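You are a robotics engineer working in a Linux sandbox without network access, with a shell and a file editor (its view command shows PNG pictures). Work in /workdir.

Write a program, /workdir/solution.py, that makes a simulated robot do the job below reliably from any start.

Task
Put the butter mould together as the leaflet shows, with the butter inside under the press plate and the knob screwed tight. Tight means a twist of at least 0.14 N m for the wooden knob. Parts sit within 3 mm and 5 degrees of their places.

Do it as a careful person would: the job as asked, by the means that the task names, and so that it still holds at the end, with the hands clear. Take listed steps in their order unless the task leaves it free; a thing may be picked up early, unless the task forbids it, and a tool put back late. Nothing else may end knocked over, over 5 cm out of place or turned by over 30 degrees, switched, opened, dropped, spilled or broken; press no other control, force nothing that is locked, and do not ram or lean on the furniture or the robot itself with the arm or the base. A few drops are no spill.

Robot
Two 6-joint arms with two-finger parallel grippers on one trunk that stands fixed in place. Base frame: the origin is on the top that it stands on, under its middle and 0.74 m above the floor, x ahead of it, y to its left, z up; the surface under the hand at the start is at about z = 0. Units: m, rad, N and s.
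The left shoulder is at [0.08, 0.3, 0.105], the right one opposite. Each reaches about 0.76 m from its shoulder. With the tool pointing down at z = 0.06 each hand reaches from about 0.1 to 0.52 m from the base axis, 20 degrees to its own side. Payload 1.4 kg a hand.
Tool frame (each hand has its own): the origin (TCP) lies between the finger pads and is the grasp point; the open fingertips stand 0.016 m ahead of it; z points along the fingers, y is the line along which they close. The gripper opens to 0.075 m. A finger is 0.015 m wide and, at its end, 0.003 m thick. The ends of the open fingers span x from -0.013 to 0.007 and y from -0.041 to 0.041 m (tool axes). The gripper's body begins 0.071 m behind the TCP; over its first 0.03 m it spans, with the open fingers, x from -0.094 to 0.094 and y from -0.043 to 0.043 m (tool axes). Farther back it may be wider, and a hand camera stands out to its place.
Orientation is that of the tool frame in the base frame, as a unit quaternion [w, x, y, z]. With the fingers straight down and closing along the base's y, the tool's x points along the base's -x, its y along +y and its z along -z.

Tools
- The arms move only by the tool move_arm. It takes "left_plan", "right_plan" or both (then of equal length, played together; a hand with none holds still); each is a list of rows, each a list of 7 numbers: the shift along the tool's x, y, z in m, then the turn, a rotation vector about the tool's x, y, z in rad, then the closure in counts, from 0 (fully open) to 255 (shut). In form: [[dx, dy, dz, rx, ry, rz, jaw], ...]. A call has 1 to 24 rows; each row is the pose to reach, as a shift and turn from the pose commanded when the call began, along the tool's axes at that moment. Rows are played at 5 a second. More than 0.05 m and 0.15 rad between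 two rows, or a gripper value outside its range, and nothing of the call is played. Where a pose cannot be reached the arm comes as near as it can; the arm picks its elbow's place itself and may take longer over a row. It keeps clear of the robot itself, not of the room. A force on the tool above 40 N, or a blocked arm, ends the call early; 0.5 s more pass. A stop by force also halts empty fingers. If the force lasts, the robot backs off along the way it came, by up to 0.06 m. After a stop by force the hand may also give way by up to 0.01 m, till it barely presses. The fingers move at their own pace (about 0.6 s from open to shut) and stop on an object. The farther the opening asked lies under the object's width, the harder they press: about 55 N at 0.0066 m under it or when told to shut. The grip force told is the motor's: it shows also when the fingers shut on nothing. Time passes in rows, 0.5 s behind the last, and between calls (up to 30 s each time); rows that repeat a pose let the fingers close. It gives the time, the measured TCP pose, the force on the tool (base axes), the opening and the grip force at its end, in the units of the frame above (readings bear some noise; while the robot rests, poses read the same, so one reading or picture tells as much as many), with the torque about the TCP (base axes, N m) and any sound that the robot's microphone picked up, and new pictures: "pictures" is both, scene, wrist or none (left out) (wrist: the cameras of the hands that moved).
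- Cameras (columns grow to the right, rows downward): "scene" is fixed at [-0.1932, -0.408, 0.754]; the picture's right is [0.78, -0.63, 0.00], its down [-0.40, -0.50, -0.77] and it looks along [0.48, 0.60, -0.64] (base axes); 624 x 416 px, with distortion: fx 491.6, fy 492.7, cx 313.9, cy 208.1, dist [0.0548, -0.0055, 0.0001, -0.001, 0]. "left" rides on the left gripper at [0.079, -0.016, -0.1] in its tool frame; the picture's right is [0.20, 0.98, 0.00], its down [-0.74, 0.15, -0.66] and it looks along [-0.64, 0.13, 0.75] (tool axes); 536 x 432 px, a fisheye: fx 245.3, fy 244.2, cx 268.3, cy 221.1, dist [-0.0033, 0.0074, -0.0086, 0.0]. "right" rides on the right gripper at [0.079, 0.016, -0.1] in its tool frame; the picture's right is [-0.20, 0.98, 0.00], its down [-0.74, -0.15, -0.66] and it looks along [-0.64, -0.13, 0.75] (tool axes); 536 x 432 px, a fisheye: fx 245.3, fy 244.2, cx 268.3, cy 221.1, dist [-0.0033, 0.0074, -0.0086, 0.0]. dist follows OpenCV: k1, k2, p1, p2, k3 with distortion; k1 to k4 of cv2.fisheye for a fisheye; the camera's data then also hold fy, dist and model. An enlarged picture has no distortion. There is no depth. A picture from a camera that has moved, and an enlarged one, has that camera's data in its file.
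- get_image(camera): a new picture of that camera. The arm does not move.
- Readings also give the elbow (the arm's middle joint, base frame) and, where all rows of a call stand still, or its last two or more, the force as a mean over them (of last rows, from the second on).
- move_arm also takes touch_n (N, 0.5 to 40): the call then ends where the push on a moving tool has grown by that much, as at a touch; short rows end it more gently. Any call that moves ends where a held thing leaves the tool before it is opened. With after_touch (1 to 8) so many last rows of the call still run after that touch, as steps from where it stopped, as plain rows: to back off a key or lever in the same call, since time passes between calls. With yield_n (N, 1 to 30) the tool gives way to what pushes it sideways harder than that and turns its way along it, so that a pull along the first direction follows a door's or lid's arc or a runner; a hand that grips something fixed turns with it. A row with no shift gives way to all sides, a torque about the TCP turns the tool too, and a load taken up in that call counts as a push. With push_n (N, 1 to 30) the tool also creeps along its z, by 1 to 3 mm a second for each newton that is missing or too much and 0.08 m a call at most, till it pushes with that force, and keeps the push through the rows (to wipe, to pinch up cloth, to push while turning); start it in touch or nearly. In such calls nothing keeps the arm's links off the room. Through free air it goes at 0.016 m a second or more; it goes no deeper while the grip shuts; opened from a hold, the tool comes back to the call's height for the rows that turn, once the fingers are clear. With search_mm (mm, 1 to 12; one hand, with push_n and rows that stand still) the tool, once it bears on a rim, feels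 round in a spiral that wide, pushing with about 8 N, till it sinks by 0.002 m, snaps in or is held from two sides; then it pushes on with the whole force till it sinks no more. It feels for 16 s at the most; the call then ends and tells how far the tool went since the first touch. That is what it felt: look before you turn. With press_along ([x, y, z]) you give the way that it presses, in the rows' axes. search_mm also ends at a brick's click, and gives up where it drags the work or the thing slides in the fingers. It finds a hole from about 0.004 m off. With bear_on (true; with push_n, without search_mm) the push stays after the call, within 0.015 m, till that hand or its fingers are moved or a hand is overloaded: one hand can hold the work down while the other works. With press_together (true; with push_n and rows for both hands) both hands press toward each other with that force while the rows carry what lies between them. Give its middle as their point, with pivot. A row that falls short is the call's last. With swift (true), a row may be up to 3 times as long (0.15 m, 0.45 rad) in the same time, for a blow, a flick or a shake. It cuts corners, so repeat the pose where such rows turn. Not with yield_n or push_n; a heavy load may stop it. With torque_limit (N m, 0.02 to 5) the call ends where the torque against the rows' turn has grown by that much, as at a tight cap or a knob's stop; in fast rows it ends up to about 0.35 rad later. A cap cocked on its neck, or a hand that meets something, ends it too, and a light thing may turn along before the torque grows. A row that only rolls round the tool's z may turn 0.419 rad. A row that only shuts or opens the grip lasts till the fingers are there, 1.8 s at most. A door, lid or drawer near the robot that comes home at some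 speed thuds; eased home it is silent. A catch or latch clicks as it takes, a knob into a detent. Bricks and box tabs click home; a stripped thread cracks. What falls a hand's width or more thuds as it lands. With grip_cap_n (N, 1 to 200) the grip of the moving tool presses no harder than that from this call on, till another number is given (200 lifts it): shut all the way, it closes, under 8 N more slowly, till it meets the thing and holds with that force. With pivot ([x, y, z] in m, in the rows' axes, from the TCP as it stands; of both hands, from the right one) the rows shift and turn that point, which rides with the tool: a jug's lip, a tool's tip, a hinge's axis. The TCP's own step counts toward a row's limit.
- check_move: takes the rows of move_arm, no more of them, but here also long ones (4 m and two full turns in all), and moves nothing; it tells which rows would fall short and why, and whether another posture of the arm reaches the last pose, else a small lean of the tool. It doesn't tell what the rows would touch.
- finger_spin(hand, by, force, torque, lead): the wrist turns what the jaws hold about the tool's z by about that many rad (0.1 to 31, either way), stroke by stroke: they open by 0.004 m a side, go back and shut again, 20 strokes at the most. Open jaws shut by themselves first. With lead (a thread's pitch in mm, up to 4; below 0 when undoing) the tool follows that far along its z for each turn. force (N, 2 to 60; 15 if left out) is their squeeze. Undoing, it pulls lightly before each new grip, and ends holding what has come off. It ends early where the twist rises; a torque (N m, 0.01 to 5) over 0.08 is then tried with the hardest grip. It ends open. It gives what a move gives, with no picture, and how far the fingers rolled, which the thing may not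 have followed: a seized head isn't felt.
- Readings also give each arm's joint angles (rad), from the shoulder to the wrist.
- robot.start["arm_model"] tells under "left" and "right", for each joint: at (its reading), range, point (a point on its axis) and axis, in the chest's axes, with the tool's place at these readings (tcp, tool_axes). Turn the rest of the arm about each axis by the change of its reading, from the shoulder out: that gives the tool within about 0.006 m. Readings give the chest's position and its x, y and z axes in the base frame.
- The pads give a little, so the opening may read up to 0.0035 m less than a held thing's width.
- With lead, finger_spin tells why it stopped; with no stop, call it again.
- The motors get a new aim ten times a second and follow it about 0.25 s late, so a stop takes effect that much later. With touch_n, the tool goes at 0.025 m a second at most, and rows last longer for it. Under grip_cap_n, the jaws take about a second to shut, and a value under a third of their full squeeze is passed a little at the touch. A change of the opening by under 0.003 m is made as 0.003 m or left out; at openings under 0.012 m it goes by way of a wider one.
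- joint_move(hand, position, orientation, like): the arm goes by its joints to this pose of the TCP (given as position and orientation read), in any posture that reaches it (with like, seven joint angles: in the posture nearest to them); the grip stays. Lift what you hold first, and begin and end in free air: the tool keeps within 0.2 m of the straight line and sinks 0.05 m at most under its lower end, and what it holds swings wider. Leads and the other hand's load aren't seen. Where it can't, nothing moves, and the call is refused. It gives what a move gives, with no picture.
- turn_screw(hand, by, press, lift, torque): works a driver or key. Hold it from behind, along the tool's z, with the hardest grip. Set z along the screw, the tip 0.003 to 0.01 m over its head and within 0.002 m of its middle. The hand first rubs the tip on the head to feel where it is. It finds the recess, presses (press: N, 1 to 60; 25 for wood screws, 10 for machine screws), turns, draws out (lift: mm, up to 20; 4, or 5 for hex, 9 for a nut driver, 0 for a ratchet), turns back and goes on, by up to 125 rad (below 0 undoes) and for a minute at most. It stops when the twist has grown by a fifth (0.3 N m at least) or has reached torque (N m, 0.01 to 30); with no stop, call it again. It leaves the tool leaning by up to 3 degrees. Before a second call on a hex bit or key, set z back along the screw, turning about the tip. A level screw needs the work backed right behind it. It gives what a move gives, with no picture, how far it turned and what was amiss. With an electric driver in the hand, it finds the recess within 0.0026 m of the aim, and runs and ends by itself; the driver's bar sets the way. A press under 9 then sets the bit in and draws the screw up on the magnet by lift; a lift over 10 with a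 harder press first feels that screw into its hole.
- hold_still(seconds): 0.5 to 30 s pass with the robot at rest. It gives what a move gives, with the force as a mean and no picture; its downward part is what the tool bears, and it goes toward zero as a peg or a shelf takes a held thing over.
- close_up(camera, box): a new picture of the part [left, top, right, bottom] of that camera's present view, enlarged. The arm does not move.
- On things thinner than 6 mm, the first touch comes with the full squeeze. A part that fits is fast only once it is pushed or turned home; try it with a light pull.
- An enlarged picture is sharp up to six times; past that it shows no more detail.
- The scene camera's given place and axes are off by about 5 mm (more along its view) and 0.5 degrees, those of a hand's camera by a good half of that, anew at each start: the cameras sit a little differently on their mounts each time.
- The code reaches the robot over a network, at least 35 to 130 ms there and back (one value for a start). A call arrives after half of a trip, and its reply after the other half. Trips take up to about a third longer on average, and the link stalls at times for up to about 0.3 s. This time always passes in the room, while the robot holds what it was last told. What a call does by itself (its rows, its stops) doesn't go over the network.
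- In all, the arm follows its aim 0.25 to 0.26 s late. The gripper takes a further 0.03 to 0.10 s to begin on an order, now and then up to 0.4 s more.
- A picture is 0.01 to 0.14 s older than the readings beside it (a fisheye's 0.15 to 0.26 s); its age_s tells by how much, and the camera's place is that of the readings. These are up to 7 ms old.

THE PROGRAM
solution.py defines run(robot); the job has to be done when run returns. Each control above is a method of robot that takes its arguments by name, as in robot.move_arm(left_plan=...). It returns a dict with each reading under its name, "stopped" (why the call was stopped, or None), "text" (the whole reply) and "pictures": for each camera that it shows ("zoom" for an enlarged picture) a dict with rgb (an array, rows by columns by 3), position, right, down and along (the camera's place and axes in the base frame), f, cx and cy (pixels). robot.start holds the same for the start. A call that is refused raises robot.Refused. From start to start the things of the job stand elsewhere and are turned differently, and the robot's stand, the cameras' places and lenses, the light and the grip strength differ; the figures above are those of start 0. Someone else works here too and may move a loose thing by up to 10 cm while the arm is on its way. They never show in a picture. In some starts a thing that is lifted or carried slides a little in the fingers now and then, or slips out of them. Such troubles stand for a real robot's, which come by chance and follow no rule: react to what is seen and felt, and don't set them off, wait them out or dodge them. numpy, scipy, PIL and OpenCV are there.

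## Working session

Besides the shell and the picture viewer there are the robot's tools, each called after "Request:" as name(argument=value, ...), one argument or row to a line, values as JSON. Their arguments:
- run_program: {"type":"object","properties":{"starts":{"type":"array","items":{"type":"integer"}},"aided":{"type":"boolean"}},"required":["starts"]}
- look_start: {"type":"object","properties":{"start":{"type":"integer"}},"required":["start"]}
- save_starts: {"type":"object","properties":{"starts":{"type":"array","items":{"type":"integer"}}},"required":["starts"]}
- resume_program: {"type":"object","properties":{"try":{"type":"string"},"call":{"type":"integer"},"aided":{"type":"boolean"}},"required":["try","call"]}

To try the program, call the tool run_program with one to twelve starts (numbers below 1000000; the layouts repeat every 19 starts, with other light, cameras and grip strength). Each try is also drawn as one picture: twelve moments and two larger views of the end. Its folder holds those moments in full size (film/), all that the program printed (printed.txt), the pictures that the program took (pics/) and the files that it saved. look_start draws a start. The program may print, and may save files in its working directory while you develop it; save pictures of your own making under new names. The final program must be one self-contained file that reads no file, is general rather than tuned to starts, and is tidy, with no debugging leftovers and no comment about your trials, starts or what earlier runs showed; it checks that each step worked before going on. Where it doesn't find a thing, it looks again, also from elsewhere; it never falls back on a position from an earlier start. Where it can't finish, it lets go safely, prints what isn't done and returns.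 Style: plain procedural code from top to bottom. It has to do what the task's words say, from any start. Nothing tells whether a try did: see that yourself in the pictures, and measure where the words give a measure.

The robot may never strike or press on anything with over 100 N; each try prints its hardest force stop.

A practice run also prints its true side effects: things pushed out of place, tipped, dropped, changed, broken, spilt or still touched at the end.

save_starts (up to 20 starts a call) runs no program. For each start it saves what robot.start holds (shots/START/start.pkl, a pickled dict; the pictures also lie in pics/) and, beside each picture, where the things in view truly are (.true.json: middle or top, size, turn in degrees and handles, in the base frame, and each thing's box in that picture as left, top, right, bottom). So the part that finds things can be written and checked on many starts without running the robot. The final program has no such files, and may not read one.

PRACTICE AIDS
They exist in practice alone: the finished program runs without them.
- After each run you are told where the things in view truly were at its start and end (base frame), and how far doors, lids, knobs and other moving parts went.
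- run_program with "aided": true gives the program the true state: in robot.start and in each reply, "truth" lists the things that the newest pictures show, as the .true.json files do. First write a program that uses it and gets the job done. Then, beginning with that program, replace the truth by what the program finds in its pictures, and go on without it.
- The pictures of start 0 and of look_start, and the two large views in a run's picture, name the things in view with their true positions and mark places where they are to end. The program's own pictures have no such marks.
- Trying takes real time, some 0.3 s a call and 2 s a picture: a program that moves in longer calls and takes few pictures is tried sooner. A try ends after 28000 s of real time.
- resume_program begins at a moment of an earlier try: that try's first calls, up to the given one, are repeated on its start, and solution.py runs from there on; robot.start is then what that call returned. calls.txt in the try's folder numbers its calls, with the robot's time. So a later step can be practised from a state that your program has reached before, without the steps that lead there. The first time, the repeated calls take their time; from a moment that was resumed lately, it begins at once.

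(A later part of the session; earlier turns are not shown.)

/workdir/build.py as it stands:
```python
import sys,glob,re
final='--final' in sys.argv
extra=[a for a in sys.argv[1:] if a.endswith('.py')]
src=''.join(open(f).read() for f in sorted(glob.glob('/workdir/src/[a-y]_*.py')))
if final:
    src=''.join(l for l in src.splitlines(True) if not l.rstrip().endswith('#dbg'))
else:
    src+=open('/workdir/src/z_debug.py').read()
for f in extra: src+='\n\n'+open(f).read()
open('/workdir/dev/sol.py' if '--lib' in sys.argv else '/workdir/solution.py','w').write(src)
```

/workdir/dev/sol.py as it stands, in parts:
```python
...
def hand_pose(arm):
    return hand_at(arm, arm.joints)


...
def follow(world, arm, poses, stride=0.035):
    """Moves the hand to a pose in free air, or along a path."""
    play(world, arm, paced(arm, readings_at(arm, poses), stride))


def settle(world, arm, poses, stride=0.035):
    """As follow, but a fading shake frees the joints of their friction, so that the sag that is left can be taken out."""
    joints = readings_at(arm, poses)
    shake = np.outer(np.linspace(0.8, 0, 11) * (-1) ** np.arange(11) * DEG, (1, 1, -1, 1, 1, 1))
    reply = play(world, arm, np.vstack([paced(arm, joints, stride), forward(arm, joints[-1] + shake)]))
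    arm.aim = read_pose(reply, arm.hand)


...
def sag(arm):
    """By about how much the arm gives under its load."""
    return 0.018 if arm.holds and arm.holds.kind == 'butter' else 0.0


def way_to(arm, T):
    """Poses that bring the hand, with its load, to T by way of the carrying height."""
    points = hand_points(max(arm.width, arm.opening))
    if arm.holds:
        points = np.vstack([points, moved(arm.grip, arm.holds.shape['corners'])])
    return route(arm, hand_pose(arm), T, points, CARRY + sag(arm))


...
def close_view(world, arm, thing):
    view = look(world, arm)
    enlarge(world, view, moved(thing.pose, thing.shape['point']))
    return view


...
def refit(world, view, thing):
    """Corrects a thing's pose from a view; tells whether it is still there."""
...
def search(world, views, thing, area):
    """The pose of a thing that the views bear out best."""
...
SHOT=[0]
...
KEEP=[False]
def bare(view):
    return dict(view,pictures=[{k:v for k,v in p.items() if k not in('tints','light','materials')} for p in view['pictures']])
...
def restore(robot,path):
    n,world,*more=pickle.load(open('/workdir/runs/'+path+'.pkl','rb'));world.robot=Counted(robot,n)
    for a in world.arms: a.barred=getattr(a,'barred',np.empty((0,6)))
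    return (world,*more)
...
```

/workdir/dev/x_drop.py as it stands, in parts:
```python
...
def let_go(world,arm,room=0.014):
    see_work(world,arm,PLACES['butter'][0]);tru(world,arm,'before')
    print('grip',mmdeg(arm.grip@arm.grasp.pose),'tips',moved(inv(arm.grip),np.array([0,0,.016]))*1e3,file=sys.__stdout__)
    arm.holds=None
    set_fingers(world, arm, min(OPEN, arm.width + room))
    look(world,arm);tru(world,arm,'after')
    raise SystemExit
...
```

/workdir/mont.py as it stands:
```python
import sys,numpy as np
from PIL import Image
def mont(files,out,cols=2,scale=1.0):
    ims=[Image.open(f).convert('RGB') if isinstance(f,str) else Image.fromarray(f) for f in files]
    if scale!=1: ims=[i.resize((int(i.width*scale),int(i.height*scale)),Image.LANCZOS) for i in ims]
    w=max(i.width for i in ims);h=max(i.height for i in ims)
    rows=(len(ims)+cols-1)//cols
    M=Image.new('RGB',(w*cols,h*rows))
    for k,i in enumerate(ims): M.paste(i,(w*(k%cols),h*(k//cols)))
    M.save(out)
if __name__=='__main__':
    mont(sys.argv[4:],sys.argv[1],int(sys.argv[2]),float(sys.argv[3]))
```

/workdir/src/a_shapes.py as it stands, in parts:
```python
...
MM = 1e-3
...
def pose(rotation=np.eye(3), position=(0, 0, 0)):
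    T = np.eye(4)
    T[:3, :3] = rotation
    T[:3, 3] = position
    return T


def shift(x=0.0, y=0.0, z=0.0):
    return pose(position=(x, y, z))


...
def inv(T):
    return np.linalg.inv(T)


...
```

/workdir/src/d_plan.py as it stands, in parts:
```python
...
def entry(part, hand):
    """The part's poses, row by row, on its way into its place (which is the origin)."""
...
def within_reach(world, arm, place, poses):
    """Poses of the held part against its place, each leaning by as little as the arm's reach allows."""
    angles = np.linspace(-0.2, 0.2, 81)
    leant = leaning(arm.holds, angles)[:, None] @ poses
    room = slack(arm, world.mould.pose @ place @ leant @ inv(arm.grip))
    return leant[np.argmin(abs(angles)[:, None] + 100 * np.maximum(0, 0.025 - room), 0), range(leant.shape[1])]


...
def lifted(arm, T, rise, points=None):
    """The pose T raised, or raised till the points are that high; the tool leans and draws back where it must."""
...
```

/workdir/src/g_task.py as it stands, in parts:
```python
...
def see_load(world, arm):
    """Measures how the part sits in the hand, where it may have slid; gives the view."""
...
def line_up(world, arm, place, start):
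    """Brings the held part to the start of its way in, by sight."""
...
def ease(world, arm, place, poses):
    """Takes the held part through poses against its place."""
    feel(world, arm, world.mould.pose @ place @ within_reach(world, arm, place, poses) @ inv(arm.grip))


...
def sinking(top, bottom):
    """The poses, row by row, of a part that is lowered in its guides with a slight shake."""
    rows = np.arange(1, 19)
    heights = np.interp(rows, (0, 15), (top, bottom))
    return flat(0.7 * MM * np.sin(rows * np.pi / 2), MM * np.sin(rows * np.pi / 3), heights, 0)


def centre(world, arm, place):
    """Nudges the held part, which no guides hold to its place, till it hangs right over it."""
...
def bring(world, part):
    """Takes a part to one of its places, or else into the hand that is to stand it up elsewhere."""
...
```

Request:
resume_program(
  try="064_start59",
  call=213,
  aided=true,
)

```text
start 59: the program ran to its end; ended at 453 s after 37 calls; force stops 0; side effects: none; picture: runs/067_start59/film.png
truly, at the start (base frame, m): mould base middle [0.228, 0.051, 0.011], turned -31.0 degrees; mould side middle [0.212, 0.358, 0.045], turned 81.0 degrees; mould end middle [0.47, 0.317, 0.04], turned -92.0 degrees; mould clamp middle [0.202, -0.151, 0.02], turned -173.0 degrees; mould side middle [0.271, 0.348, 0.045], turned 81.0 degrees; mould end middle [0.468, 0.257, 0.04], turned -92.0 degrees; mould clamp middle [0.244, -0.422, 0.02], turned -102.0 degrees; butter block middle [0.393, -0.167, 0.029], turned -95.0 degrees; press plate middle [0.274, -0.301, 0.016], turned -4.0 degrees; wooden knob middle [0.487, -0.272, 0.019], turned 109.0 degrees; end holder middle [0.469, 0.287, 0.012], turned -92.0 degrees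; butter dish middle [0.393, -0.167, 0.005], turned -95.0 degrees; side holder middle [0.241, 0.353, 0.012], turned -99.0 degrees; scrubbing brush middle [0.66, 0.523, 0.042], turned -96.0 degrees; leaflet middle [0.616, -0.003, 0.133], turned -93.0 degrees
truly, at the end (base frame, m): mould base middle [0.228, 0.051, 0.011], turned -31.0 degrees; mould side middle [0.211, 0.021, 0.047], turned -31.0 degrees; mould end middle [0.285, 0.018, 0.052], turned 150.0 degrees; mould clamp middle [0.302, 0.007, 0.072], turned 150.0 degrees; mould side middle [0.246, 0.081, 0.047], turned 150.0 degrees; mould end middle [0.171, 0.085, 0.052], turned 150.0 degrees; mould clamp middle [0.155, 0.095, 0.072], turned -31.0 degrees; butter block middle [0.227, 0.053, 0.047], turned 149.0 degrees; press plate middle [0.274, -0.301, 0.016], turned -4.0 degrees; wooden knob middle [0.487, -0.272, 0.019], turned 109.0 degrees; side holder middle [0.241, 0.353, 0.012], turned -99.0 degrees; butter dish middle [0.393, -0.167, 0.005], turned -95.0 degrees; end holder middle [0.469, 0.287, 0.012], turned -92.0 degrees; leaflet middle [0.616, -0.003, 0.133], turned -93.0 degrees
before camside 1.0 true [ 3.  -1.7 32.9] t 1 seen [ 1.7 -0.9 33.9] raw [0.227, 0.053, 0.08] [0.228, 0.051, 0.011]
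grip [-0.1  0.1  5.2  0.2 -0.8 -0.1] tips [-0.2 -0.1 36.2]
after camside 1.0 true [ 2.5 -1.4 -0. ] t 0 seen None raw [0.227, 0.053, 0.047] [0.228, 0.051, 0.011]
```

```bash
cd /workdir && ls runs/066_start63 | grep -v pkl | head -40; cat src/b_vision.py
```

```text
calls.txt
film
film.png
full.txt
pics
printed.txt
solution.py
v001_refit_butte.jpg
v002_refit_butte.jpg
v003_refit_butte.jpg
v004_work_butter.jpg
v005_work_butter.jpg
v006_work_butter.jpg
v007_work_butter.jpg
v008_work_butter.jpg
v009_work_butter.jpg


# ---------------------------------------------------------------- pictures
# A view holds the pictures taken from one place (the whole one first, then enlarged
# ones), the camera's pose, and the shapes with poses that may hide things from it.

def camera_pose(picture):
    u, _, vt = np.linalg.svd(np.c_[picture['right'], picture['down'], picture['along']])
    return pose(u @ vt, picture['position'])


def project(picture, points):
    """Pixels of points given in the camera's frame."""
    x, y, z = points[..., 0], points[..., 1], points[..., 2]
    if picture.get('model') == 'fisheye':
        radius = np.hypot(x, y) + 1e-12
        angle = np.arctan2(radius, z)
        scale = angle * np.polyval([*picture['dist'][::-1], 1], angle ** 2) / radius
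        x, y = x * scale, y * scale
    else:
        x, y = x / np.maximum(z, 1e-3), y / np.maximum(z, 1e-3)
        if picture.get('model'):
            k1, k2, p1, p2, k3 = picture['dist']
            r2 = np.minimum(x * x + y * y, 2)
            scale = 1 + r2 * (k1 + r2 * (k2 + r2 * k3))
            x, y = x * scale + 2 * p1 * x * y + p2 * (r2 + 2 * x * x), y * scale + 2 * p2 * x * y + p1 * (r2 + 2 * y * y)
    return np.stack([picture['f'] * x + picture['cx'], picture.get('fy', picture['f']) * y + picture['cy']], -1)


def in_picture(picture, pixels, margin=3):
    rows, columns = picture['rgb'].shape[:2]
    u, v = pixels[..., 0], pixels[..., 1]
    inside = (u > margin) & (v > margin) & (u < columns - 1 - margin) & (v < rows - 1 - margin)
    if picture.get('model') == 'fisheye':
        inside &= np.hypot(u - picture['cx'], v - picture['cy']) < columns / 2 - 6 - margin
    return inside


def sample(image, pixels):
    pixels = pixels.astype(np.float32)
    return cv2.remap(image, pixels[..., 0], pixels[..., 1], cv2.INTER_LINEAR, borderMode=cv2.BORDER_REPLICATE)


def tints(picture):
    """Log brightness and the two log colour ratios of each pixel."""
    light = np.log(cv2.GaussianBlur(picture['rgb'].astype(np.float32), (0, 0), 0.8) + 4)
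    return np.dstack([light.mean(2), light[..., 0] - light[..., 1], light[..., 1] - light[..., 2]])


def table_tint(views):
    """The commonest warm tint on the work top, as these views of one camera show it."""
    spots = np.stack(np.meshgrid(np.arange(0.08, 0.58, 0.01), np.arange(-0.55, 0.7, 0.01), [0]), -1).reshape(-1, 3)
    seen = []
    for view in views:
        picture = view['pictures'][0]
        pixels = project(picture, moved(inv(view['camera']), spots))
        seen.append(sample(tints(picture), pixels[None, in_picture(picture, pixels)])[0])
    seen = np.vstack(seen)
    seen = seen[(seen[:, 1] > 0.04) & (seen[:, 0] > 3.3)]
    bins = np.arange(0, 0.6, 0.01)
    counts = cv2.GaussianBlur(np.histogram2d(seen[:, 1], seen[:, 2], [bins, bins])[0], (0, 0), 2)
    mode = bins[list(np.unravel_index(counts.argmax(), counts.shape))] + 0.005
    return np.median(seen[(np.abs(seen[:, 1:] - mode) < 0.04).all(1)], 0)


def materials(view, picture):
    """For each pixel, how likely each of the materials is."""
    if 'materials' not in picture:
        tint = tints(picture) - np.float32(view['arm'].table)
        odds = np.array([(1 + cv2.transform(((tint - mean) / width) ** 2, np.ones((1, 3))) / 8) ** np.float32(-5.5)
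                         / width.prod() for mean, width in np.float32(list(COLOURS.values()))])
        picture['materials'] = np.float16(odds / (odds.sum(0) + np.float32(1e-3)))
    return picture['materials']


def material_at(maps, colour, pixels):
    u = np.clip(pixels[..., 0] + 0.5, 0, maps.shape[2] - 1).astype(int)
    v = np.clip(pixels[..., 1] + 0.5, 0, maps.shape[1] - 1).astype(int)
    return np.float32(maps[colour, v, u])


def unhidden(view, points, others):
    """Which points (in the base frame) neither the hand nor the other things hide."""
    free = np.ones(len(points), bool)
    for shape, T in list(others) + view['screens']:
        back = inv(T)
        free[free] = ~hidden_by(shape, moved(back, points[free]), moved(back, view['camera'][:3, 3]))
    return free


# ---------------------------------------------------------------- fitting shapes to pictures

def edge_marks(view, pictures, shape, T, others, reach):
    """Looks across each visible edge of the shape, in the sharpest picture that shows it.

    Gives, for each sample, how a small step of the shape moves it across its edge (in
    pixels), and the offsets and strengths of the picture's edges within reach pixels.
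    """
    in_camera = inv(view['camera']) @ T
    to_eye = inv(in_camera)[:3, 3] - shape['point']
    facing1, facing2 = (to_eye * shape['face1']).sum(1), (to_eye * shape['face2']).sum(1)
    front1, front2 = facing1 > 0, facing2 > 0
    index = np.nonzero(np.where(shape['smooth'], front1 != front2, front1 | front2))[0]
    bulge = unit(shape['face1'] * abs(facing2)[:, None] + shape['face2'] * abs(facing1)[:, None])
    rounded = shape['point'] + shape['radius'][:, None] * (bulge - shape['face1'] - shape['face2'])
    points = moved(in_camera, rounded[index])
    ahead = points + 1e-4 * shape['along'][index] @ in_camera[:3, :3].T
    best, scale = np.full(len(index), -1), np.zeros(len(index))
    for k, picture in enumerate(pictures):
        pixels = project(picture, points)
        stretch = np.linalg.norm(project(picture, ahead) - pixels, axis=1) / 1e-4
        better = in_picture(picture, pixels) & (points[:, 2] > 0.01) & (stretch > scale)
        best[better], scale[better] = k, stretch[better]
    travel = np.cumsum(scale * shape['length'][index])
    spacing = max(4.0, travel[-1] / 900)
    used = (best >= 0) & (np.diff(travel // spacing, prepend=0) > 0)
    outward = shape['face1'][index] + shape['face2'][index]
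    used[used] = unhidden(view, moved(T, shape['point'][index] + 1e-4 * outward)[used], [(shape, T), *others])
    marks = []
    for k, picture in enumerate(pictures):
        mine = used & (best == k)
        if not mine.any():
            continue
        i = index[mine]
        pixels = project(picture, points[mine])
        slope = np.stack([project(picture, points[mine] + 1e-5 * axis) - pixels for axis in in_camera[:3, :3].T], -1) / 1e-5
        tangent = unit(np.einsum('nij,nj->ni', slope, shape['along'][i]))
        normal = np.c_[-tangent[:, 1], tangent[:, 0]]
        normal *= np.where(np.einsum('ni,nij,nj->n', normal, slope, outward[mine]) < 0, -1, 1)[:, None]
        across = np.einsum('ni,nij->nj', normal, slope)
        offsets = np.arange(-reach - 4, reach + 4.1, 0.5)
        line = pixels[:, None] + offsets[:, None] * normal[:, None]
        if 'light' not in picture:
            picture['light'] = np.log(cv2.GaussianBlur(picture['rgb'].astype(np.float32), (0, 0), 0.6) + 12)
        light = sum(sample(picture['light'], line + s * tangent[:, None]) for s in (-2.2, -0.7, 0.7, 2.2)) / 4
        change = np.linalg.norm(light[:, 9:-7] - light[:, 7:-9], axis=-1)
        before, middle, after = change[:, :-2], change[:, 1:-1], change[:, 2:]
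        floor = 0.035 ** 2 + (4 * np.percentile(change, 25)) ** 2
        own = material_at(materials(view, picture), shape['colour'][i][:, None], line)
        sums = np.cumsum(own, axis=1)
        inside, outside = (sums[:, 7:-11] - sums[:, 1:-17]) / 6, (sums[:, 16:-2] - sums[:, 10:-8]) / 6
        outline = (front1 != front2)[i][:, None]
        strength = middle ** 2 / (middle ** 2 + floor) * (middle >= before) * (middle > after)
        weight = strength * np.where(outline, 0.15 + 0.35 * inside + 0.5 * inside * (1 - outside), 0.15 + 0.35 * inside)
        place = offsets[9:-9] + 0.25 * (before - after) / np.minimum(before - 2 * middle + after, -1e-9)
        top = np.argsort(-weight, axis=1)[:, :5]
        marks.append((np.c_[across, np.cross(shape['point'][i], across)],
                      *(np.take_along_axis(a, top, 1) for a in (place, weight, strength * (0.3 + 0.7 * inside)))))
    return [np.vstack(part) for part in zip(*marks)]


def converge(marks, steps, prior, origin, blurs):
    """Draws each trial step toward the nearest edges; gives the steps, their scores and information."""
    across, place, weight, _ = marks
    for blur in blurs:
        miss = place - (steps @ across.T)[..., None]
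        match = weight * np.exp(-0.5 * (miss / blur) ** 2)
        share = match / (match.sum(-1, keepdims=True) + 0.12)
        noise = 2 * max(blur, 0.8) ** 2
        information = (across.T * share.sum(-1)[:, None]) @ across / noise
        pull = (share * miss).sum(-1) @ across / noise + (origin - steps) @ prior
        steps = steps + np.linalg.solve(information + prior, pull[..., None])[..., 0]
    scores = match.max(-1).sum(-1) - 0.5 * ((steps - origin) @ prior * (steps - origin)).sum(-1)
    return steps, scores, information


def fit(view, shape, guess, doubt, others=(), widely=True):
    """Fits a shape's pose to a view.

    doubt is how far the guess may be off: three shifts and three turns along the shape's
    own axes.  Gives the pose, the share of its edges that the pictures bear out, the
    number of edge samples, the information that they give, and the ways that they face.
    """
    prior = np.diag(doubt ** -2)
    T = guess
    whole = view['pictures'][:1]
    rounds = [(whole, 18, 2.5), (whole, 7, 1.2)] if widely else []
    rounds += [(whole, 3, 0)] + [(view['pictures'], 5, 0)] * (1 + (len(view['pictures']) > 1))
    for pictures, reach, blur in rounds:
        marks = edge_marks(view, pictures, shape, T, others, reach)
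        if not marks or len(marks[0]) < 15:
            return {'pose': guess, 'match': 0.0, 'count': 0, 'ways': np.zeros((2, 3, 3))}
        across, place, weight, strength = marks
        origin = to_step(inv(T) @ guess)
        steps = np.zeros((1, 6))
        if blur:
            width = np.linalg.cholesky(inv(prior + across.T @ across / len(across) / (0.45 * reach) ** 2))
            steps = np.r_[steps, RANDOM.normal(size=(700, 6)) @ width.T * RANDOM.uniform(0.2, 1, (700, 1))]
            miss = np.float32(place[::2]) - np.float32(steps @ across[::2].T)[..., None]
            scores = (np.float32(weight[::2]) / (1 + (miss / np.float32(blur)) ** 2)).max(-1).sum(-1)
            steps = steps[np.r_[0, np.argsort(-scores)[:15]]]
        blurs = [b for b in (3, 2.5, 2, 1.6) if b <= 1.4 * blur] + [1.4, 1.2, 1, 0.9, 0.8, 0.8]
        steps, scores, information = converge(marks, steps, prior, origin, blurs)
        best = scores.argmax()
        T = T @ from_step(steps[best])
    miss = place - (across @ steps[best])[:, None]
    match = (strength * np.exp(-0.5 * (miss / 1.2) ** 2)).max(1)
    ways = unit(across[:, :3])
    return {'pose': T, 'match': match.mean(), 'count': len(across), 'information': information[best],
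            'ways': np.array([ways.T * match @ ways, ways.T @ ways])}


def weakest(*fits):
    """The match that some fits have in the direction in which their edges bear the shape out least."""
    borne, asked = sum(found['ways'] for found in fits)
    return eigh(borne, asked + 0.5 * np.eye(3), eigvals_only=True)[0]


def evidence(found):
    """How many more of a fit's edge samples are borne out than chance would bear out."""
    return (found['match'] - 0.25) * found['count']


def outline_maps(view, others):
    """Blurred materials of the view's whole picture, and where the hand and the other things leave it clear."""
    picture = view['pictures'][0]
    clear = in_picture(picture, np.stack(np.indices(picture['rgb'].shape[:2])[::-1], -1)).astype(np.uint8)
    for shape, T in view['screens'] + list(others):
        for piece in shape['pieces']:
            points = moved(inv(view['camera']) @ T, piece[::len(piece) // 17 + 1])
            mixed = (points[:, None] + np.linspace(0, 1, 5)[:, None, None, None] * (points - points[:, None])).reshape(-1, 3)
            pixels = project(picture, mixed[mixed[:, 2] > 0])
            if len(pixels):
                cv2.fillConvexPoly(clear, cv2.convexHull(np.clip(pixels, -2000, 2000).astype(np.int32)), 0)
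    return np.array([cv2.GaussianBlur(np.float32(m), (0, 0), 1.2) for m in materials(view, picture)] + [clear], np.float16)


def outline_scores(views, shape, poses, depth):
    """How well the shape's colour fills its outline, and ends there, at each of the poses."""
    sharp = np.nonzero(~shape['smooth'])[0]
    travel = np.cumsum(shape['length'][sharp])
    i = sharp[np.searchsorted(travel, (np.arange(130) + 0.5) / 130 * travel[-1])]
    point, along, face1, face2, colour = (shape[key][i] for key in ('point', 'along', 'face1', 'face2', 'colour'))
    gained, seen, most = np.zeros((3, len(poses)))
    for view, maps in views:
        picture = view['pictures'][0]
        in_camera = inv(view['camera']) @ poses
        to_eye = inv(in_camera)[:, None, :3, 3] - point
        h, s = np.nonzero(((to_eye * face1).sum(-1) > 0) != ((to_eye * face2).sum(-1) > 0))
        out = np.cross(along[s], unit(to_eye[h, s]))
        length = np.linalg.norm(out, axis=1)
        out = unit(out) * np.sign((out * (face1 + face2)[s]).sum(1))[:, None] * depth
        pair = project(picture, moved(in_camera[h], point[s, None] + out[:, None] * [[-1], [1]]))
        near = np.minimum(1, picture['f'] / 900 / np.linalg.norm(to_eye[h, s], axis=1)) ** 2
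        clear = length * material_at(maps, -1, pair).min(1)
        inside, outside = material_at(maps, colour[s, None], pair).T
        paper = material_at(maps, COLOUR['white'], pair[:, 1]) * (colour[s] != COLOUR['yellow'])
        whole = np.bincount(h, length, len(poses)) + 1e-9
        gained += np.bincount(h, near * clear * (inside * (1 - paper) - outside), len(poses)) / whole
        seen += np.bincount(h, near * clear, len(poses)) / whole
        most = np.maximum(most, np.bincount(h, near, len(poses)) / (np.bincount(h, minlength=len(poses)) + 1e-9))
    return gained / np.maximum(seen, 0.6 * most + 1e-3)


def filled(views, shape, points):
    """How much of the shape's colour the views show at each set of points."""
    total, weight = np.zeros((2, len(points)))
    for view, maps in views:
        pixels = project(view['pictures'][0], moved(inv(view['camera']), points))
        clear = material_at(maps, -1, pixels)
        total += (sum(material_at(maps, colour, pixels) for colour in np.unique(shape['colour'])) * clear).sum(1)
        weight += clear.sum(1)
    return total / np.maximum(weight, 0.5 * points.shape[1])


def find(views, shape, rests, area, others, count, jitter):
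    """The likeliest poses, with scores, of a shape that lies in about one of the poses rests, shifted on the table.

    area is (x0, x1, y0, y1); jitter is how far the pose may lie from those tried.
    """
    views = [(view, outline_maps(view, others)) for view in views]
    spots = np.stack(np.meshgrid(np.arange(*area[:2], 0.007), np.arange(*area[2:], 0.007), [0]), -1).reshape(-1, 3)
    top = np.median(moved(rests, shape['corners'])[..., 2].max(1))
    spots = spots[filled(views, shape, spots[:, None] + np.linspace(0.1, 0.9, 5)[:, None] * (0, 0, top)) > 0.08]
    if not len(spots):
        return []
    middles = np.array([piece.mean(0) for piece in shape['pieces']])
    probes = shape['point'][::len(shape['point']) // 14 + 1]
    probes = moved(rests, 0.75 * probes + 0.25 * middles[np.linalg.norm(probes[:, None] - middles, axis=-1).argmin(1)])
    pairs = RANDOM.permutation(len(spots) * len(rests))[:200000]
    fills = np.concatenate([filled(views, shape, spots[some // len(rests), None] + probes[some % len(rests)])
                            for some in np.array_split(pairs, len(pairs) // 10000 + 1)])
    where, how = np.divmod(pairs[np.argsort(-fills)[:1000 + 250 * count]], len(rests))
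    poses = flat(*spots[where].T, 0) @ rests[how]
    scores = outline_scores(views, shape, poses, 0.006)
    found = []
    while len(found) < count and scores.max() > 0.1:
        T = poses[scores.argmax()]
        near = np.linalg.norm((poses - T)[:, :3] @ np.r_[shape['middle'], 1], axis=1) < 0.03
        scores[near & (poses[:, 2, :3] @ T[2, :3] > 0.9)] = 0
        for size in (1, 1, 0.7, 0.5, 0.3, 0.2):
            steps = RANDOM.normal(size=(40, 6)) * size * jitter
            tried = np.array([T] + [about(moved(T, shape['middle']), from_step(step)) @ T for step in steps])
            score = outline_scores(views, shape, tried, 0.003 + 0.002 * size)
            T = tried[score.argmax()]
        found.append((score.max(), T))
    return sorted(found, key=lambda pair: -pair[0])
```

View /workdir/runs/066_start63/v009_work_butter.jpg

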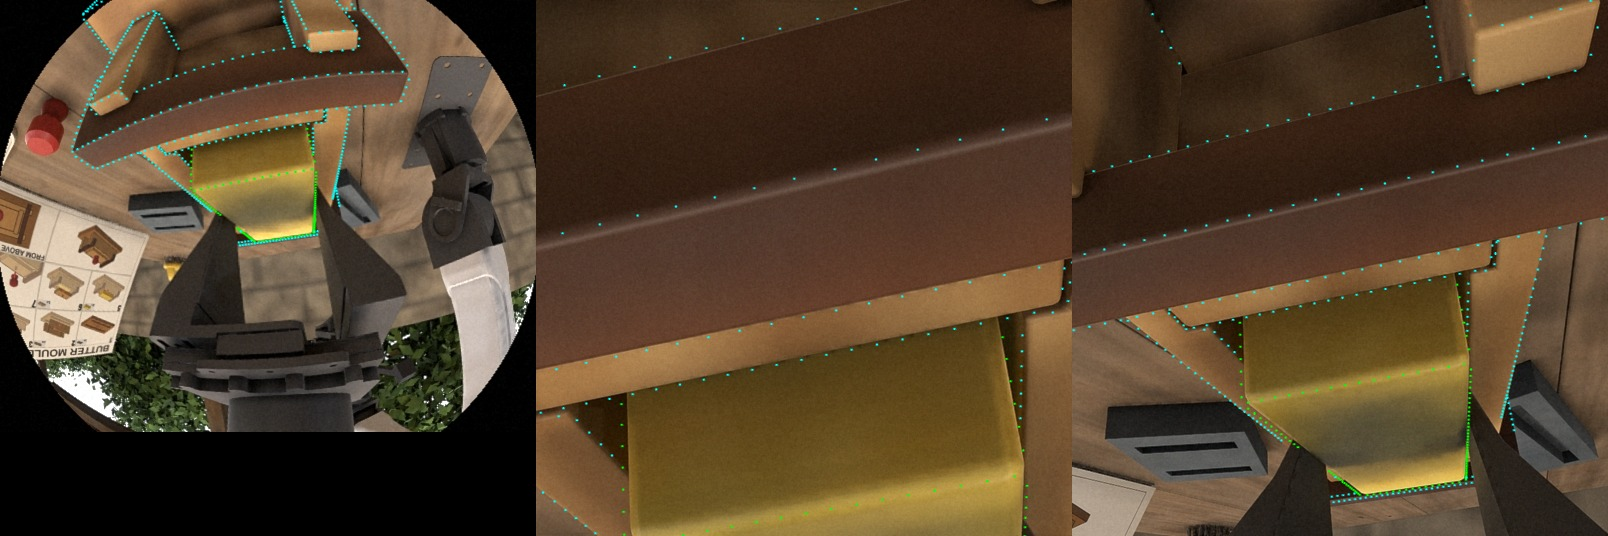

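View /workdir/runs/067_start59/v008_work_butter.jpg

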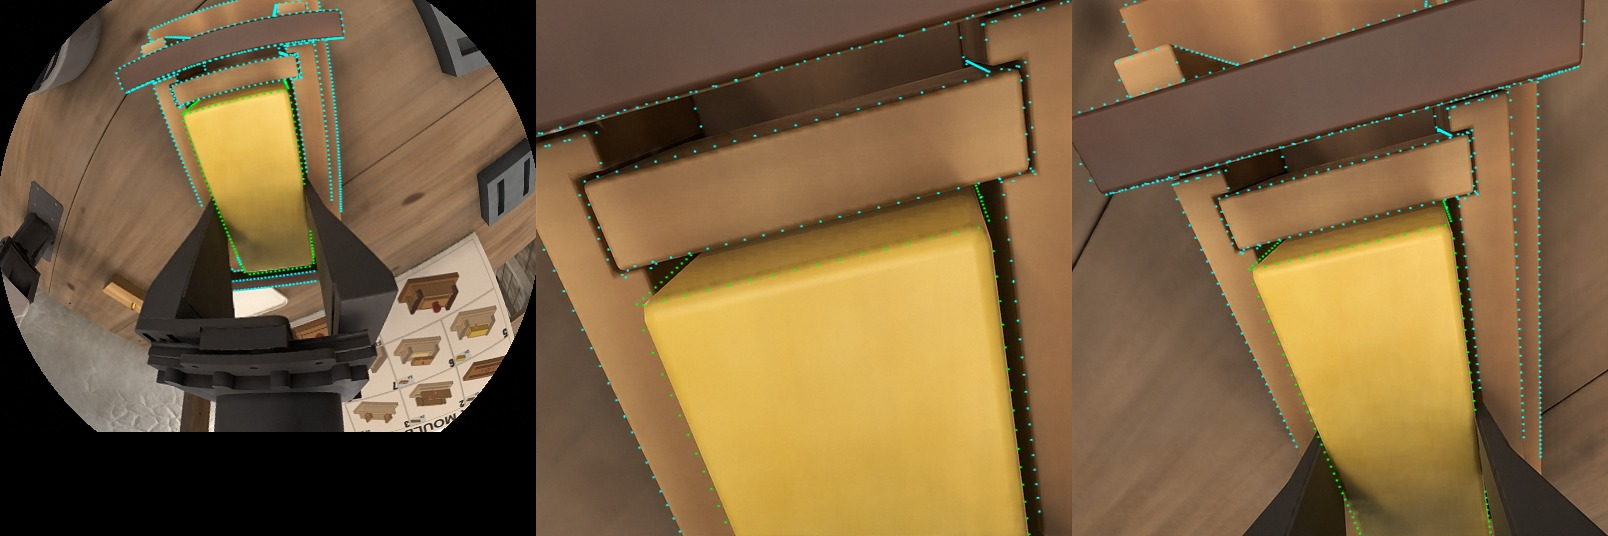

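```bash
cd /workdir && ls runs/067_start59 | grep jpg; sed -n 150,259p src/a_shapes.py
```

```text
v001_refit_butte.jpg
v002_refit_butte.jpg
v003_refit_butte.jpg
v004_work_butter.jpg
v005_work_butter.jpg
v006_work_butter.jpg
v007_work_butter.jpg
v008_work_butter.jpg
        b, c = (a + 1) % 3, (a + 2) % 3
        for j, k in itertools.product(range(len(grid[b])), range(len(grid[c]))):
            round_line = full.transpose(a, b, c)[1:-1, j:j + 2, k:k + 2].reshape(-1, 4)
            i = 0
            for solid, stretch in itertools.groupby(map(tuple, round_line)):
                n = len(list(stretch))
                low, high = grid[a][i] + 0.7, grid[a][i + n] - 0.7
                i += n
                if sum(solid) in (1, 3):
                    out = np.array(solid, float) @ [[1, 1], [1, -1], [-1, 1], [-1, -1]]
                    count = max(1, round((high - low) / 1.5))
                    for s in low + (np.arange(count) + 0.5) * (high - low) / count:
                        point = np.roll([s, grid[b][j], grid[c][k]], a) * MM
                        edges.append((point, np.eye(3)[a], np.eye(3)[b] * out[0], np.eye(3)[c] * out[1],
                                      (high - low) / count * MM, False, COLOUR[colour],
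                                      radius * MM * (sum(solid) == 1)))
    return make_shape(edges, [box_corners(box) for box in boxes])


def turned(profile, rims, colour):
    """A shape of revolution about z from its (radius, height) profile; rims lists its sharp corners."""
    profile = np.array([(0, profile[0][1]), *profile, (0, profile[-1][1])]) * MM
    slopes = unit(np.diff(profile, axis=0))
    normals = [np.array([dz, 0, -dr]) for dr, dz in slopes]
    step = 6 * DEG
    edges = []
    for i in rims:
        radius, z = profile[i + 1]
        for R in turn(2, np.arange(60) * step)[:, :3, :3]:
            edges.append((R @ [radius, 0, z], R[:, 1], R @ normals[i], R @ normals[i + 1],
                          radius * step, False, COLOUR[colour], 0))
    pieces = []
    half = turn(2, step / 2)[:3, :3]
    for i in range(1, len(profile) - 2):
        length = np.linalg.norm(profile[i + 1] - profile[i])
        count = max(1, round(length / (2 * MM)))
        for R in turn(2, np.arange(60) * step)[:, :3, :3]:
            for s in (np.arange(count) + 0.5) / count:
                radius, z = profile[i] + s * (profile[i + 1] - profile[i])
                edges.append((R @ [radius, 0, z], R @ [slopes[i, 0], 0, slopes[i, 1]], R @ half @ normals[i],
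                              R @ half.T @ normals[i], length / count, True, COLOUR[colour], 0))
        pieces.append(np.array([R @ [radius, 0, z] for radius, z in profile[i:i + 2]
                                for R in turn(2, np.arange(12) * 30 * DEG)[:, :3, :3]]))
    return make_shape(edges, pieces)


def combined(members):
    """One rigid shape from (shape, pose) pairs."""
    shape = {key: np.concatenate([s[key] for s, _ in members]) for key in EDGE_KEYS[4:]}
    shape['point'] = np.vstack([moved(T, s['point']) for s, T in members])
    for key in ('along', 'face1', 'face2'):
        shape[key] = np.vstack([s[key] @ T[:3, :3].T for s, T in members])
    shape['pieces'] = [moved(T, piece) for s, T in members for piece in s['pieces']]
    return with_planes(shape)


def slotted_board(x, y, z, floor, slot_x, slot_y0, slot_y1, colour):
    """A board with two slots along x."""
    return joined_boxes([(-x, x, -y, y, 0, floor), (-x, x, -slot_y0, slot_y0, 0, z)]
                        + mirrored(-x, x, slot_y1, y, 0, z) + mirrored(slot_x, x, -y, y, 0, z), colour)


# Each part's origin is the middle of its foot; x runs along it, the fingers close along y.
# A side has its grooves on the +y face.
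SHAPES = {
    'base': slotted_board(120, 62, 22, 12, 100.4, 27.6, 42.4, 'wood'),
    'side holder': slotted_board(115, 55, 24, 10, 101, 22.1, 37.9, 'slate'),
    'end holder': slotted_board(45, 55, 24, 10, 33.6, 22.8, 37.2, 'slate'),
    'side': joined_boxes([(-100, 100, -7, 2, 0, 64), (-77.6, 77.6, -7, 2, 0, 70), (-59.6, 59.6, -7, 7, 0, 70)]
                         + mirrored(72.6, 100, -7, 7, 0, 64) + mirrored(72.6, 77.6, -7, 7, 0, 70)
                         + mirrored(93.2, 100, -7, 7, 0, 70), 'wood'),
    'end': joined_boxes([(-32.5, 32.5, -6, 6, 0, 60)], 'wood'),
    'clamp': joined_boxes([(-55, 55, -7, 7, 25, 40)] + mirrored(43, 55, -7, 7, 0, 40), 'walnut'),
    'butter': joined_boxes([(-57, 57, -24, 24, 1, 49)], 'yellow', 2),
    'plate': combined([(joined_boxes([(-59, 59, -27, 27, 0, 20)], 'wood', 0.5), np.eye(4)),
                       (turned([(4, 20), (4, 32)], (0, 1), 'yellow'), np.eye(4))]),
    'knob': turned([(13, 0), (12.5, 6), (9, 14), (16, 20), (16, 33), (12, 38)], (0, 3, 4, 5), 'red'),
    'dish': joined_boxes([(-80, 80, -50, 50, 0, 4)], 'white'),
}
AT_GROOVE = abs(abs(SHAPES['side']['point'][:, 0]) - 0.0661) < 0.0067
SHAPES['grooves'] = SHAPES['side'] | {key: SHAPES['side'][key][AT_GROOVE] for key in EDGE_KEYS}
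IN_HOLDER = (shift(0, -0.03, 0.01), shift(0, 0.03, 0.01))
for board in ('side', 'end'):
    SHAPES[board + 's'] = combined([(SHAPES[board + ' holder'], np.eye(4))] + [(SHAPES[board], T) for T in IN_HOLDER])


def hand_shape(width):
    """The fingers and the gripper's body in the tool frame, for an opening."""
    finger = np.array([(x, y, z) for xs, ys, z in (((-7, 6), (0, 3), 16), ((-15, 7), (0, 5.5), -4),
                                                   ((-62, 9), (0, 23), -54), ((-75, 9), (0, 24), -70))
                       for x in xs for y in ys]) * MM + (0, width / 2, 0)
    return with_planes({'pieces': [finger, finger * (1, -1, 1), box_corners((-85, 9, -48, 48, -100, -64))]})


def hidden_by(shape, points, eye):
    """Which points (in the shape's frame) the shape hides from the eye."""
    normals, offsets = shape['planes'][:, :3], shape['planes'][:, 3]
    height = points @ normals.T + offsets
    rate = (eye @ normals.T + offsets) - height
    rate[np.abs(rate) < 1e-12] = 1e-12
    t = -height / rate
    enter = np.maximum.reduceat(np.where(rate < 0, t, 0), shape['first'], axis=1)
    leave = np.minimum.reduceat(np.where(rate > 0, t, 1), shape['first'], axis=1)
    return (np.maximum(enter, 0) < np.minimum(leave, 1)).any(1)


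def gap_to(shape, points):
    """Roughly how far each point (in the shape's frame) lies outside the shape."""
    height = points @ shape['planes'][:, :3].T + shape['planes'][:, 3]
    return np.maximum.reduceat(height, shape['first'], axis=-1).min(-1)
```

```bash
cd /workdir && python3 - <<'EOF'
import json,glob
f=sorted(glob.glob('shots/*/pics/*scene*.true.json'))[:3]
for x in f:
    d=json.load(open(x))
    for t in (d if isinstance(d,list) else d.get('things',[])):
        if 'butter block' in t['name']: print(t)
EOF
ls dev | tr '\n' ' '; python3 mont.py pics/m.jpg 2 0.75 runs/066_start63/v003_refit_butte.jpg runs/067_start59/v003_refit_butte.jpg runs/065_start58/v003_refit_butte.jpg runs/065_start58/v002_refit_butte.jpg
```

```text
{'name': 'butter block', 'centre': [0.44, 0.036, 0.029], 'size': [0.114, 0.05, 0.05], 'yaw': -90.0, 'tilt': 0, 'foot_top_z': [0.004, 0.054], 'box': [382, 218, 440, 274]}
{'name': 'butter block', 'centre': [0.469, -0.092, 0.029], 'size': [0.114, 0.05, 0.05], 'yaw': -87.0, 'tilt': 0, 'foot_top_z': [0.004, 0.054], 'box': [226, 99, 256, 142]}
{'name': 'butter block', 'centre': [0.384, -0.13, 0.029], 'size': [0.114, 0.05, 0.05], 'yaw': -88.0, 'tilt': 0, 'foot_top_z': [0.004, 0.054], 'box': [395, 229, 412, 245]}
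__pycache__ b7.txt bm.pkl cal0.pkl cal1.pkl cal2.pkl cal3.pkl cal4.pkl cal5.pkl cal6.pkl cal7.pkl cal8.pkl cal9.pkl chaos.txt colours.pkl f0.txt f1.txt fit17.pkl fit7.pkl fit8.pkl k0.py kin.pkl lay.py lint.py mont.py nudge0.pkl nudge1.pkl o1.txt o2.txt pres0.pkl pres1.pkl resume.txt self.npy slide0.pkl slide1.pkl sol.py sum.sh t1.py t10.py t11.py t12.py t13.py t14.py t15.py t16.py t17.py t2.py t3.py t4.py t5.py t6.py t7.py t8.py t9.py t_44.py t_a.py t_b.py t_b4.py t_b7.py t_bias.py t_bmodel.py t_bmodel2.py t_butter.py t_disc.py t_flip.py t_flip2.py t_flip3.py t_flip4.py t_fric.py t_insp.py t_meet.py t_mem.py t_nudge.py t_phase.py t_pick.py t_plan36.py t_pres.py t_pres2.py t_rad.py t_rad2.py t_rad3.py t_reach.py t_refit2.py t_sag.py t_seek.py t_self.py t_self2.py t_self3.py t_show.py t_slide.py t_survey.py t_survey2.py t_worn.py v0.py v1.py v2.py x_a.py x_b4.py x_b5.py x_b6.py x_b7.py x_butter.py x_butter2.py x_butter3.py x_centre.py x_chaos.py x_collect.py x_drop.py x_fric.py x_knob.py x_knob2.py x_knob3.py x_resume.py x_self.py x_side.py x_stall.py x_stats.py x_trials.py Traceback (most recent call last):
  File "/workdir/mont.py", line 12, in <module>
    mont(sys.argv[4:],sys.argv[1],int(sys.argv[2]),float(sys.argv[3]))
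    ~~~~^^^^^^^^^^^^^^^^^^^^^^^^^^^^^^^^^^^^^^^^^^^^^^^^^^^^^^^^^^^^^^
  File "/workdir/mont.py", line 4, in mont
    ims=[Image.open(f).convert('RGB') if isinstance(f,str) else Image.fromarray(f) for f in files]
         ~~~~~~~~~~^^^
    fp = builtins.open(filename, "rb")
FileNotFoundError: [Errno 2] No such file or directory: 'runs/065_start58/v003_refit_butte.jpg'
```

View /workdir/pics/m.jpg

```text
The path /workdir/pics/m.jpg does not exist. Please provide a valid path.
```

```bash
cd /workdir && python3 mont.py pics/m.jpg 2 0.75 runs/066_start63/v003_refit_butte.jpg runs/067_start59/v003_refit_butte.jpg runs/065_start58/v001_refit_butte.jpg runs/065_start58/v002_refit_butte.jpg; cat dev/t_bmodel2.py; sed -n 1,150p src/a_shapes.py
```

```text
import sys,glob,pickle,os
sys.path.insert(0,'/workdir/dev')
from sol import *
import sol
sys.modules['solution']=sol
D=pickle.load(open('/workdir/dev/bm.pkl','rb'))[1::2]
for spec in sys.argv[1:]:
    dx,dy,dz,r,*o=map(float,spec.split(','))
    S=joined_boxes([(-57+dx,57-dx,-25+dy,25-dy,dz,50-dz)],'yellow',r)
    if o: S['smooth'][:]=True
    E=[]
    for name,view,shape,M,P,true in D:
        cam=moved(inv(M),view['camera'][:3,3]);s=np.sign(cam[0])
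        fs=[fit(view,S,P@shift(z=z),spread((3,.5,3),(.3,3,.3)),[(shape,M)]) for z in (0,.003)]
        f=max(fs,key=lambda f:f['match'])
        seen=moved(inv(M)@f['pose'],np.array([0,0,.025]))
        E.append([*(seen-true)*1e3*(s,s,1),f['match']*100])
    E=np.array(E);print(spec,'mean',E.mean(0),'sd',E.std(0))
"""Puts the butter mould together: sides, ends, clamps, butter, press plate, knob.

Every part has an edge model that is fitted to the hand cameras' pictures.  A first
look round finds the parts and calibrates both arms.  Each part is then picked up,
lined up with its place by sight, felt home, and checked before the next one.
Poses are 4 x 4 matrices in the base frame, in metres; shapes are given in millimetres.
"""
import itertools
from types import SimpleNamespace

import cv2
import numpy as np
from scipy.linalg import eigh
from scipy.optimize import least_squares
from scipy.spatial import ConvexHull
from scipy.spatial.transform import Rotation

MM = 1e-3
DEG = np.pi / 180
HANDS = ('left', 'right')
RANDOM = np.random.default_rng(0)


class Trouble(Exception):
    """A step did not work out; the text says why."""


# ---------------------------------------------------------------- poses

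def pose(rotation=np.eye(3), position=(0, 0, 0)):
    T = np.eye(4)
    T[:3, :3] = rotation
    T[:3, 3] = position
    return T


def shift(x=0.0, y=0.0, z=0.0):
    return pose(position=(x, y, z))


def turn(axis, angle):
    """Rotation(s) about the x, y or z axis (0, 1, 2)."""
    T = np.tile(np.eye(4), np.shape(angle) + (1, 1))
    i, j = (axis + 1) % 3, (axis + 2) % 3
    T[..., i, i] = T[..., j, j] = np.cos(angle)
    T[..., j, i] = np.sin(angle)
    T[..., i, j] = -np.sin(angle)
    return T


def flat(x, y, z, yaw):
    """Upright pose(s) at a place, turned by yaw."""
    x, y, z, yaw = np.broadcast_arrays(x, y, z, yaw)
    T = turn(2, yaw)
    T[..., :3, 3] = np.stack([x, y, z], -1)
    return T


def inv(T):
    return np.linalg.inv(T)


def moved(T, points):
    return points @ np.swapaxes(T[..., :3, :3], -1, -2) + (T[:3, 3] if T.ndim == 2 else T[..., None, :3, 3])


def from_step(step):
    """Pose from a shift and a rotation vector."""
    return pose(Rotation.from_rotvec(step[3:]).as_matrix(), step[:3])


def to_step(T):
    return np.r_[T[:3, 3], Rotation.from_matrix(T[:3, :3]).as_rotvec()]


def about(point, T):
    """The motion T carried out about a point instead of the origin."""
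    return shift(*point) @ T @ shift(*-np.asarray(point))


def unit(v):
    return v / (np.linalg.norm(v, axis=-1, keepdims=True) + 1e-12)


def yaw_of(T):
    return np.arctan2(T[1, 0] - T[0, 1], T[0, 0] + T[1, 1])


def spread(mm, degrees):
    """Sizes for the three shifts and the three turns of a step."""
    return np.r_[np.broadcast_to(mm, 3) * MM, np.broadcast_to(degrees, 3) * DEG]


QUARTER_TURNS = np.array([pose(R) for R in Rotation.create_group('O').as_matrix().round()])


# ---------------------------------------------------------------- shapes
# A shape holds samples of its edges (point, direction, the normals of the two faces
# that meet there, length, colour, the radius it is rounded to) and the convex pieces that it is made of.

# Mean and spread of each material: log brightness, log red/green, log green/blue,
# all taken against the table top's own.
COLOURS = {
    'table': ((-0.1, 0.0, 0.0), (0.4, 0.03, 0.04)),
    'wood': ((0.0, 0.1, 0.2), (0.45, 0.05, 0.065)),
    'walnut': ((-0.7, 0.15, 0.04), (0.45, 0.08, 0.1)),
    'red': ((-0.65, 0.78, -0.03), (0.5, 0.22, 0.12)),
    'yellow': ((0.3, -0.02, 0.47), (0.35, 0.05, 0.13)),
    'slate': ((-0.5, -0.22, -0.23), (0.4, 0.045, 0.05)),
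    'white': ((0.45, -0.11, -0.09), (0.3, 0.04, 0.06)),
    'black': ((-1.5, -0.18, -0.22), (0.4, 0.07, 0.09)),
}
COLOUR = {name: i for i, name in enumerate(COLOURS)}
EDGE_KEYS = ('point', 'along', 'face1', 'face2', 'length', 'smooth', 'colour', 'radius')


def make_shape(edges, pieces):
    shape = {key: np.array(values) for key, values in zip(EDGE_KEYS, zip(*edges))}
    shape['pieces'] = pieces
    return with_planes(shape)


def with_planes(shape):
    planes = [np.unique(ConvexHull(piece).equations.round(7), axis=0) for piece in shape['pieces']]
    shape['planes'] = np.vstack(planes)
    shape['first'] = np.cumsum([0] + [len(p) for p in planes[:-1]])
    shape['corners'] = np.vstack(shape['pieces'])
    shape['middle'] = (shape['corners'].min(0) + shape['corners'].max(0)) / 2
    return shape


def box_corners(box):
    return np.array(list(itertools.product(*np.reshape(box, (3, 2))))) * MM


def mirrored(x0, x1, y0, y1, z0, z1):
    """A box with its mirror images in x and y."""
    return list({(*sorted((a * x0, a * x1)), *sorted((b * y0, b * y1)), z0, z1)
                 for a in (1, -1) for b in (1, -1)})


def joined_boxes(boxes, colour, radius=0.8):
    """The shape that some boxes (x0, x1, y0, y1, z0, z1) make together, with its outer edges rounded."""
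    spans = np.reshape(boxes, (-1, 3, 2)).astype(float)
    grid = [np.unique(spans[:, axis]) for axis in range(3)]
    cells = np.stack(np.meshgrid(*[(g[1:] + g[:-1]) / 2 for g in grid], indexing='ij'), -1)[..., None, :]
    full = np.pad(((cells > spans[..., 0]) & (cells < spans[..., 1])).all(-1).any(-1), 1)
    edges = []
    for a in range(3):
        b, c = (a + 1) % 3, (a + 2) % 3
```

View /workdir/pics/m.jpg

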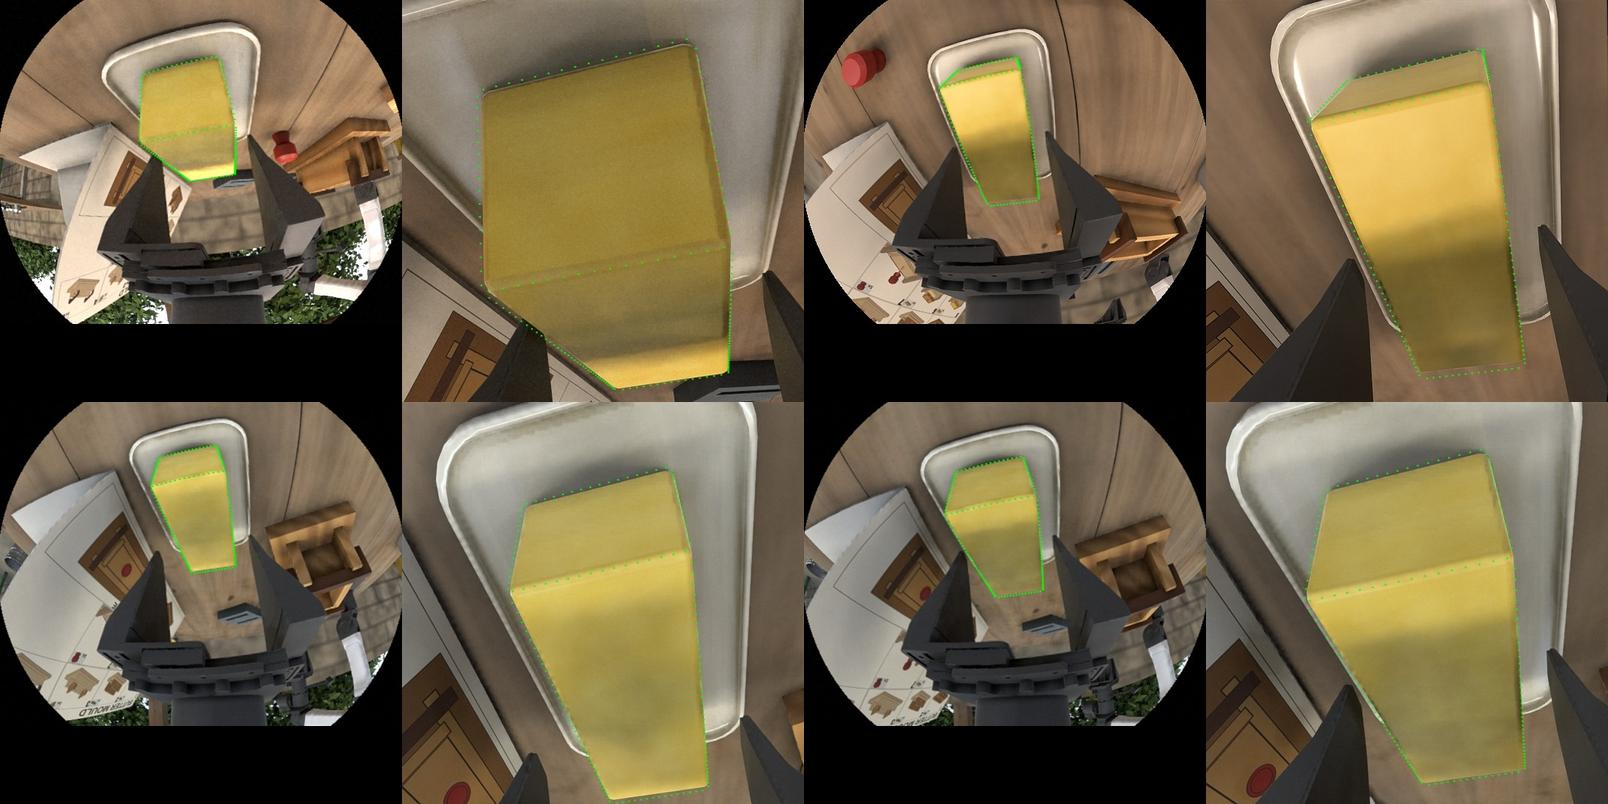

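```bash
cd /workdir && cat > dev/x_bdata.py <<'EOF'
import os,re
def insert(world, arm, place):
    part = arm.holds
    way = entry(part, arm.grasp.pose)
    over = within_reach(world, arm, place, shift(z=0.005) @ way[0])[0]
    settle(world, arm, way_to(arm, lifted(arm, world.mould.pose @ place @ over @ inv(arm.grip), sag(arm))))
    def see(tag):
        view = see_load(world, arm);refit(world, view, world.mould);SHOT[0]+=1
        pickle.dump((bare(view),tag,world.mould.shape,world.mould.pose,arm.holds.pose,hand_pose(arm),arm.grasp.pose,world.robot.truth),open('b%03d.pkl'%SHOT[0],'wb'))
    see('over')
    for k in range(2):
        if k: follow(world, arm, lifted(arm, hand_pose(arm), .034), 0.005)
        line_up(world, arm, place, way[0]);see('66')
        ease(world, arm, place, way);see('52')
        ease(world, arm, place, sinking(way[-1,2,3], 34 * MM));see('34')
        centre(world,arm,place);see('cent')
    let_go(world, arm, 0.01)
    view=close_view(world,arm,part);SHOT[0]+=1
    pickle.dump((bare(view),'final',world.mould.shape,world.mould.pose,world.mould.pose@place,hand_pose(arm),arm.grasp.pose,world.robot.truth),open('b%03d.pkl'%SHOT[0],'wb'))
@logged
def run(robot):
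    KEEP[0]=False;world,=restore(robot,'064_start%s/butter1'%re.search(r'start(\d+)',os.getcwd()).group(1))
    part=next(t for t in world.things if t.kind=='butter')
    bring(world,part)
EOF
python3 build.py dev/x_bdata.py; grep -a 'CHECKPOINT butter1' runs/064_*/full.txt; df -h /workdir | tail -1
```

```text
runs/064_start56/full.txt:CHECKPOINT butter1 218
runs/064_start57/full.txt:CHECKPOINT butter1 373
runs/064_start58/full.txt:CHECKPOINT butter1 215
runs/064_start59/full.txt:CHECKPOINT butter1 213
runs/064_start60/full.txt:CHECKPOINT butter1 305
runs/064_start61/full.txt:CHECKPOINT butter1 213
runs/064_start62/full.txt:CHECKPOINT butter1 211
runs/064_start63/full.txt:CHECKPOINT butter1 233
runs/064_start64/full.txt:CHECKPOINT butter1 264
runs/064_start65/full.txt:CHECKPOINT butter1 212
runs/064_start66/full.txt:CHECKPOINT butter1 216
runs/064_start67/full.txt:CHECKPOINT butter1 252
/dev/vda        252G   38G   44G  47% /
```

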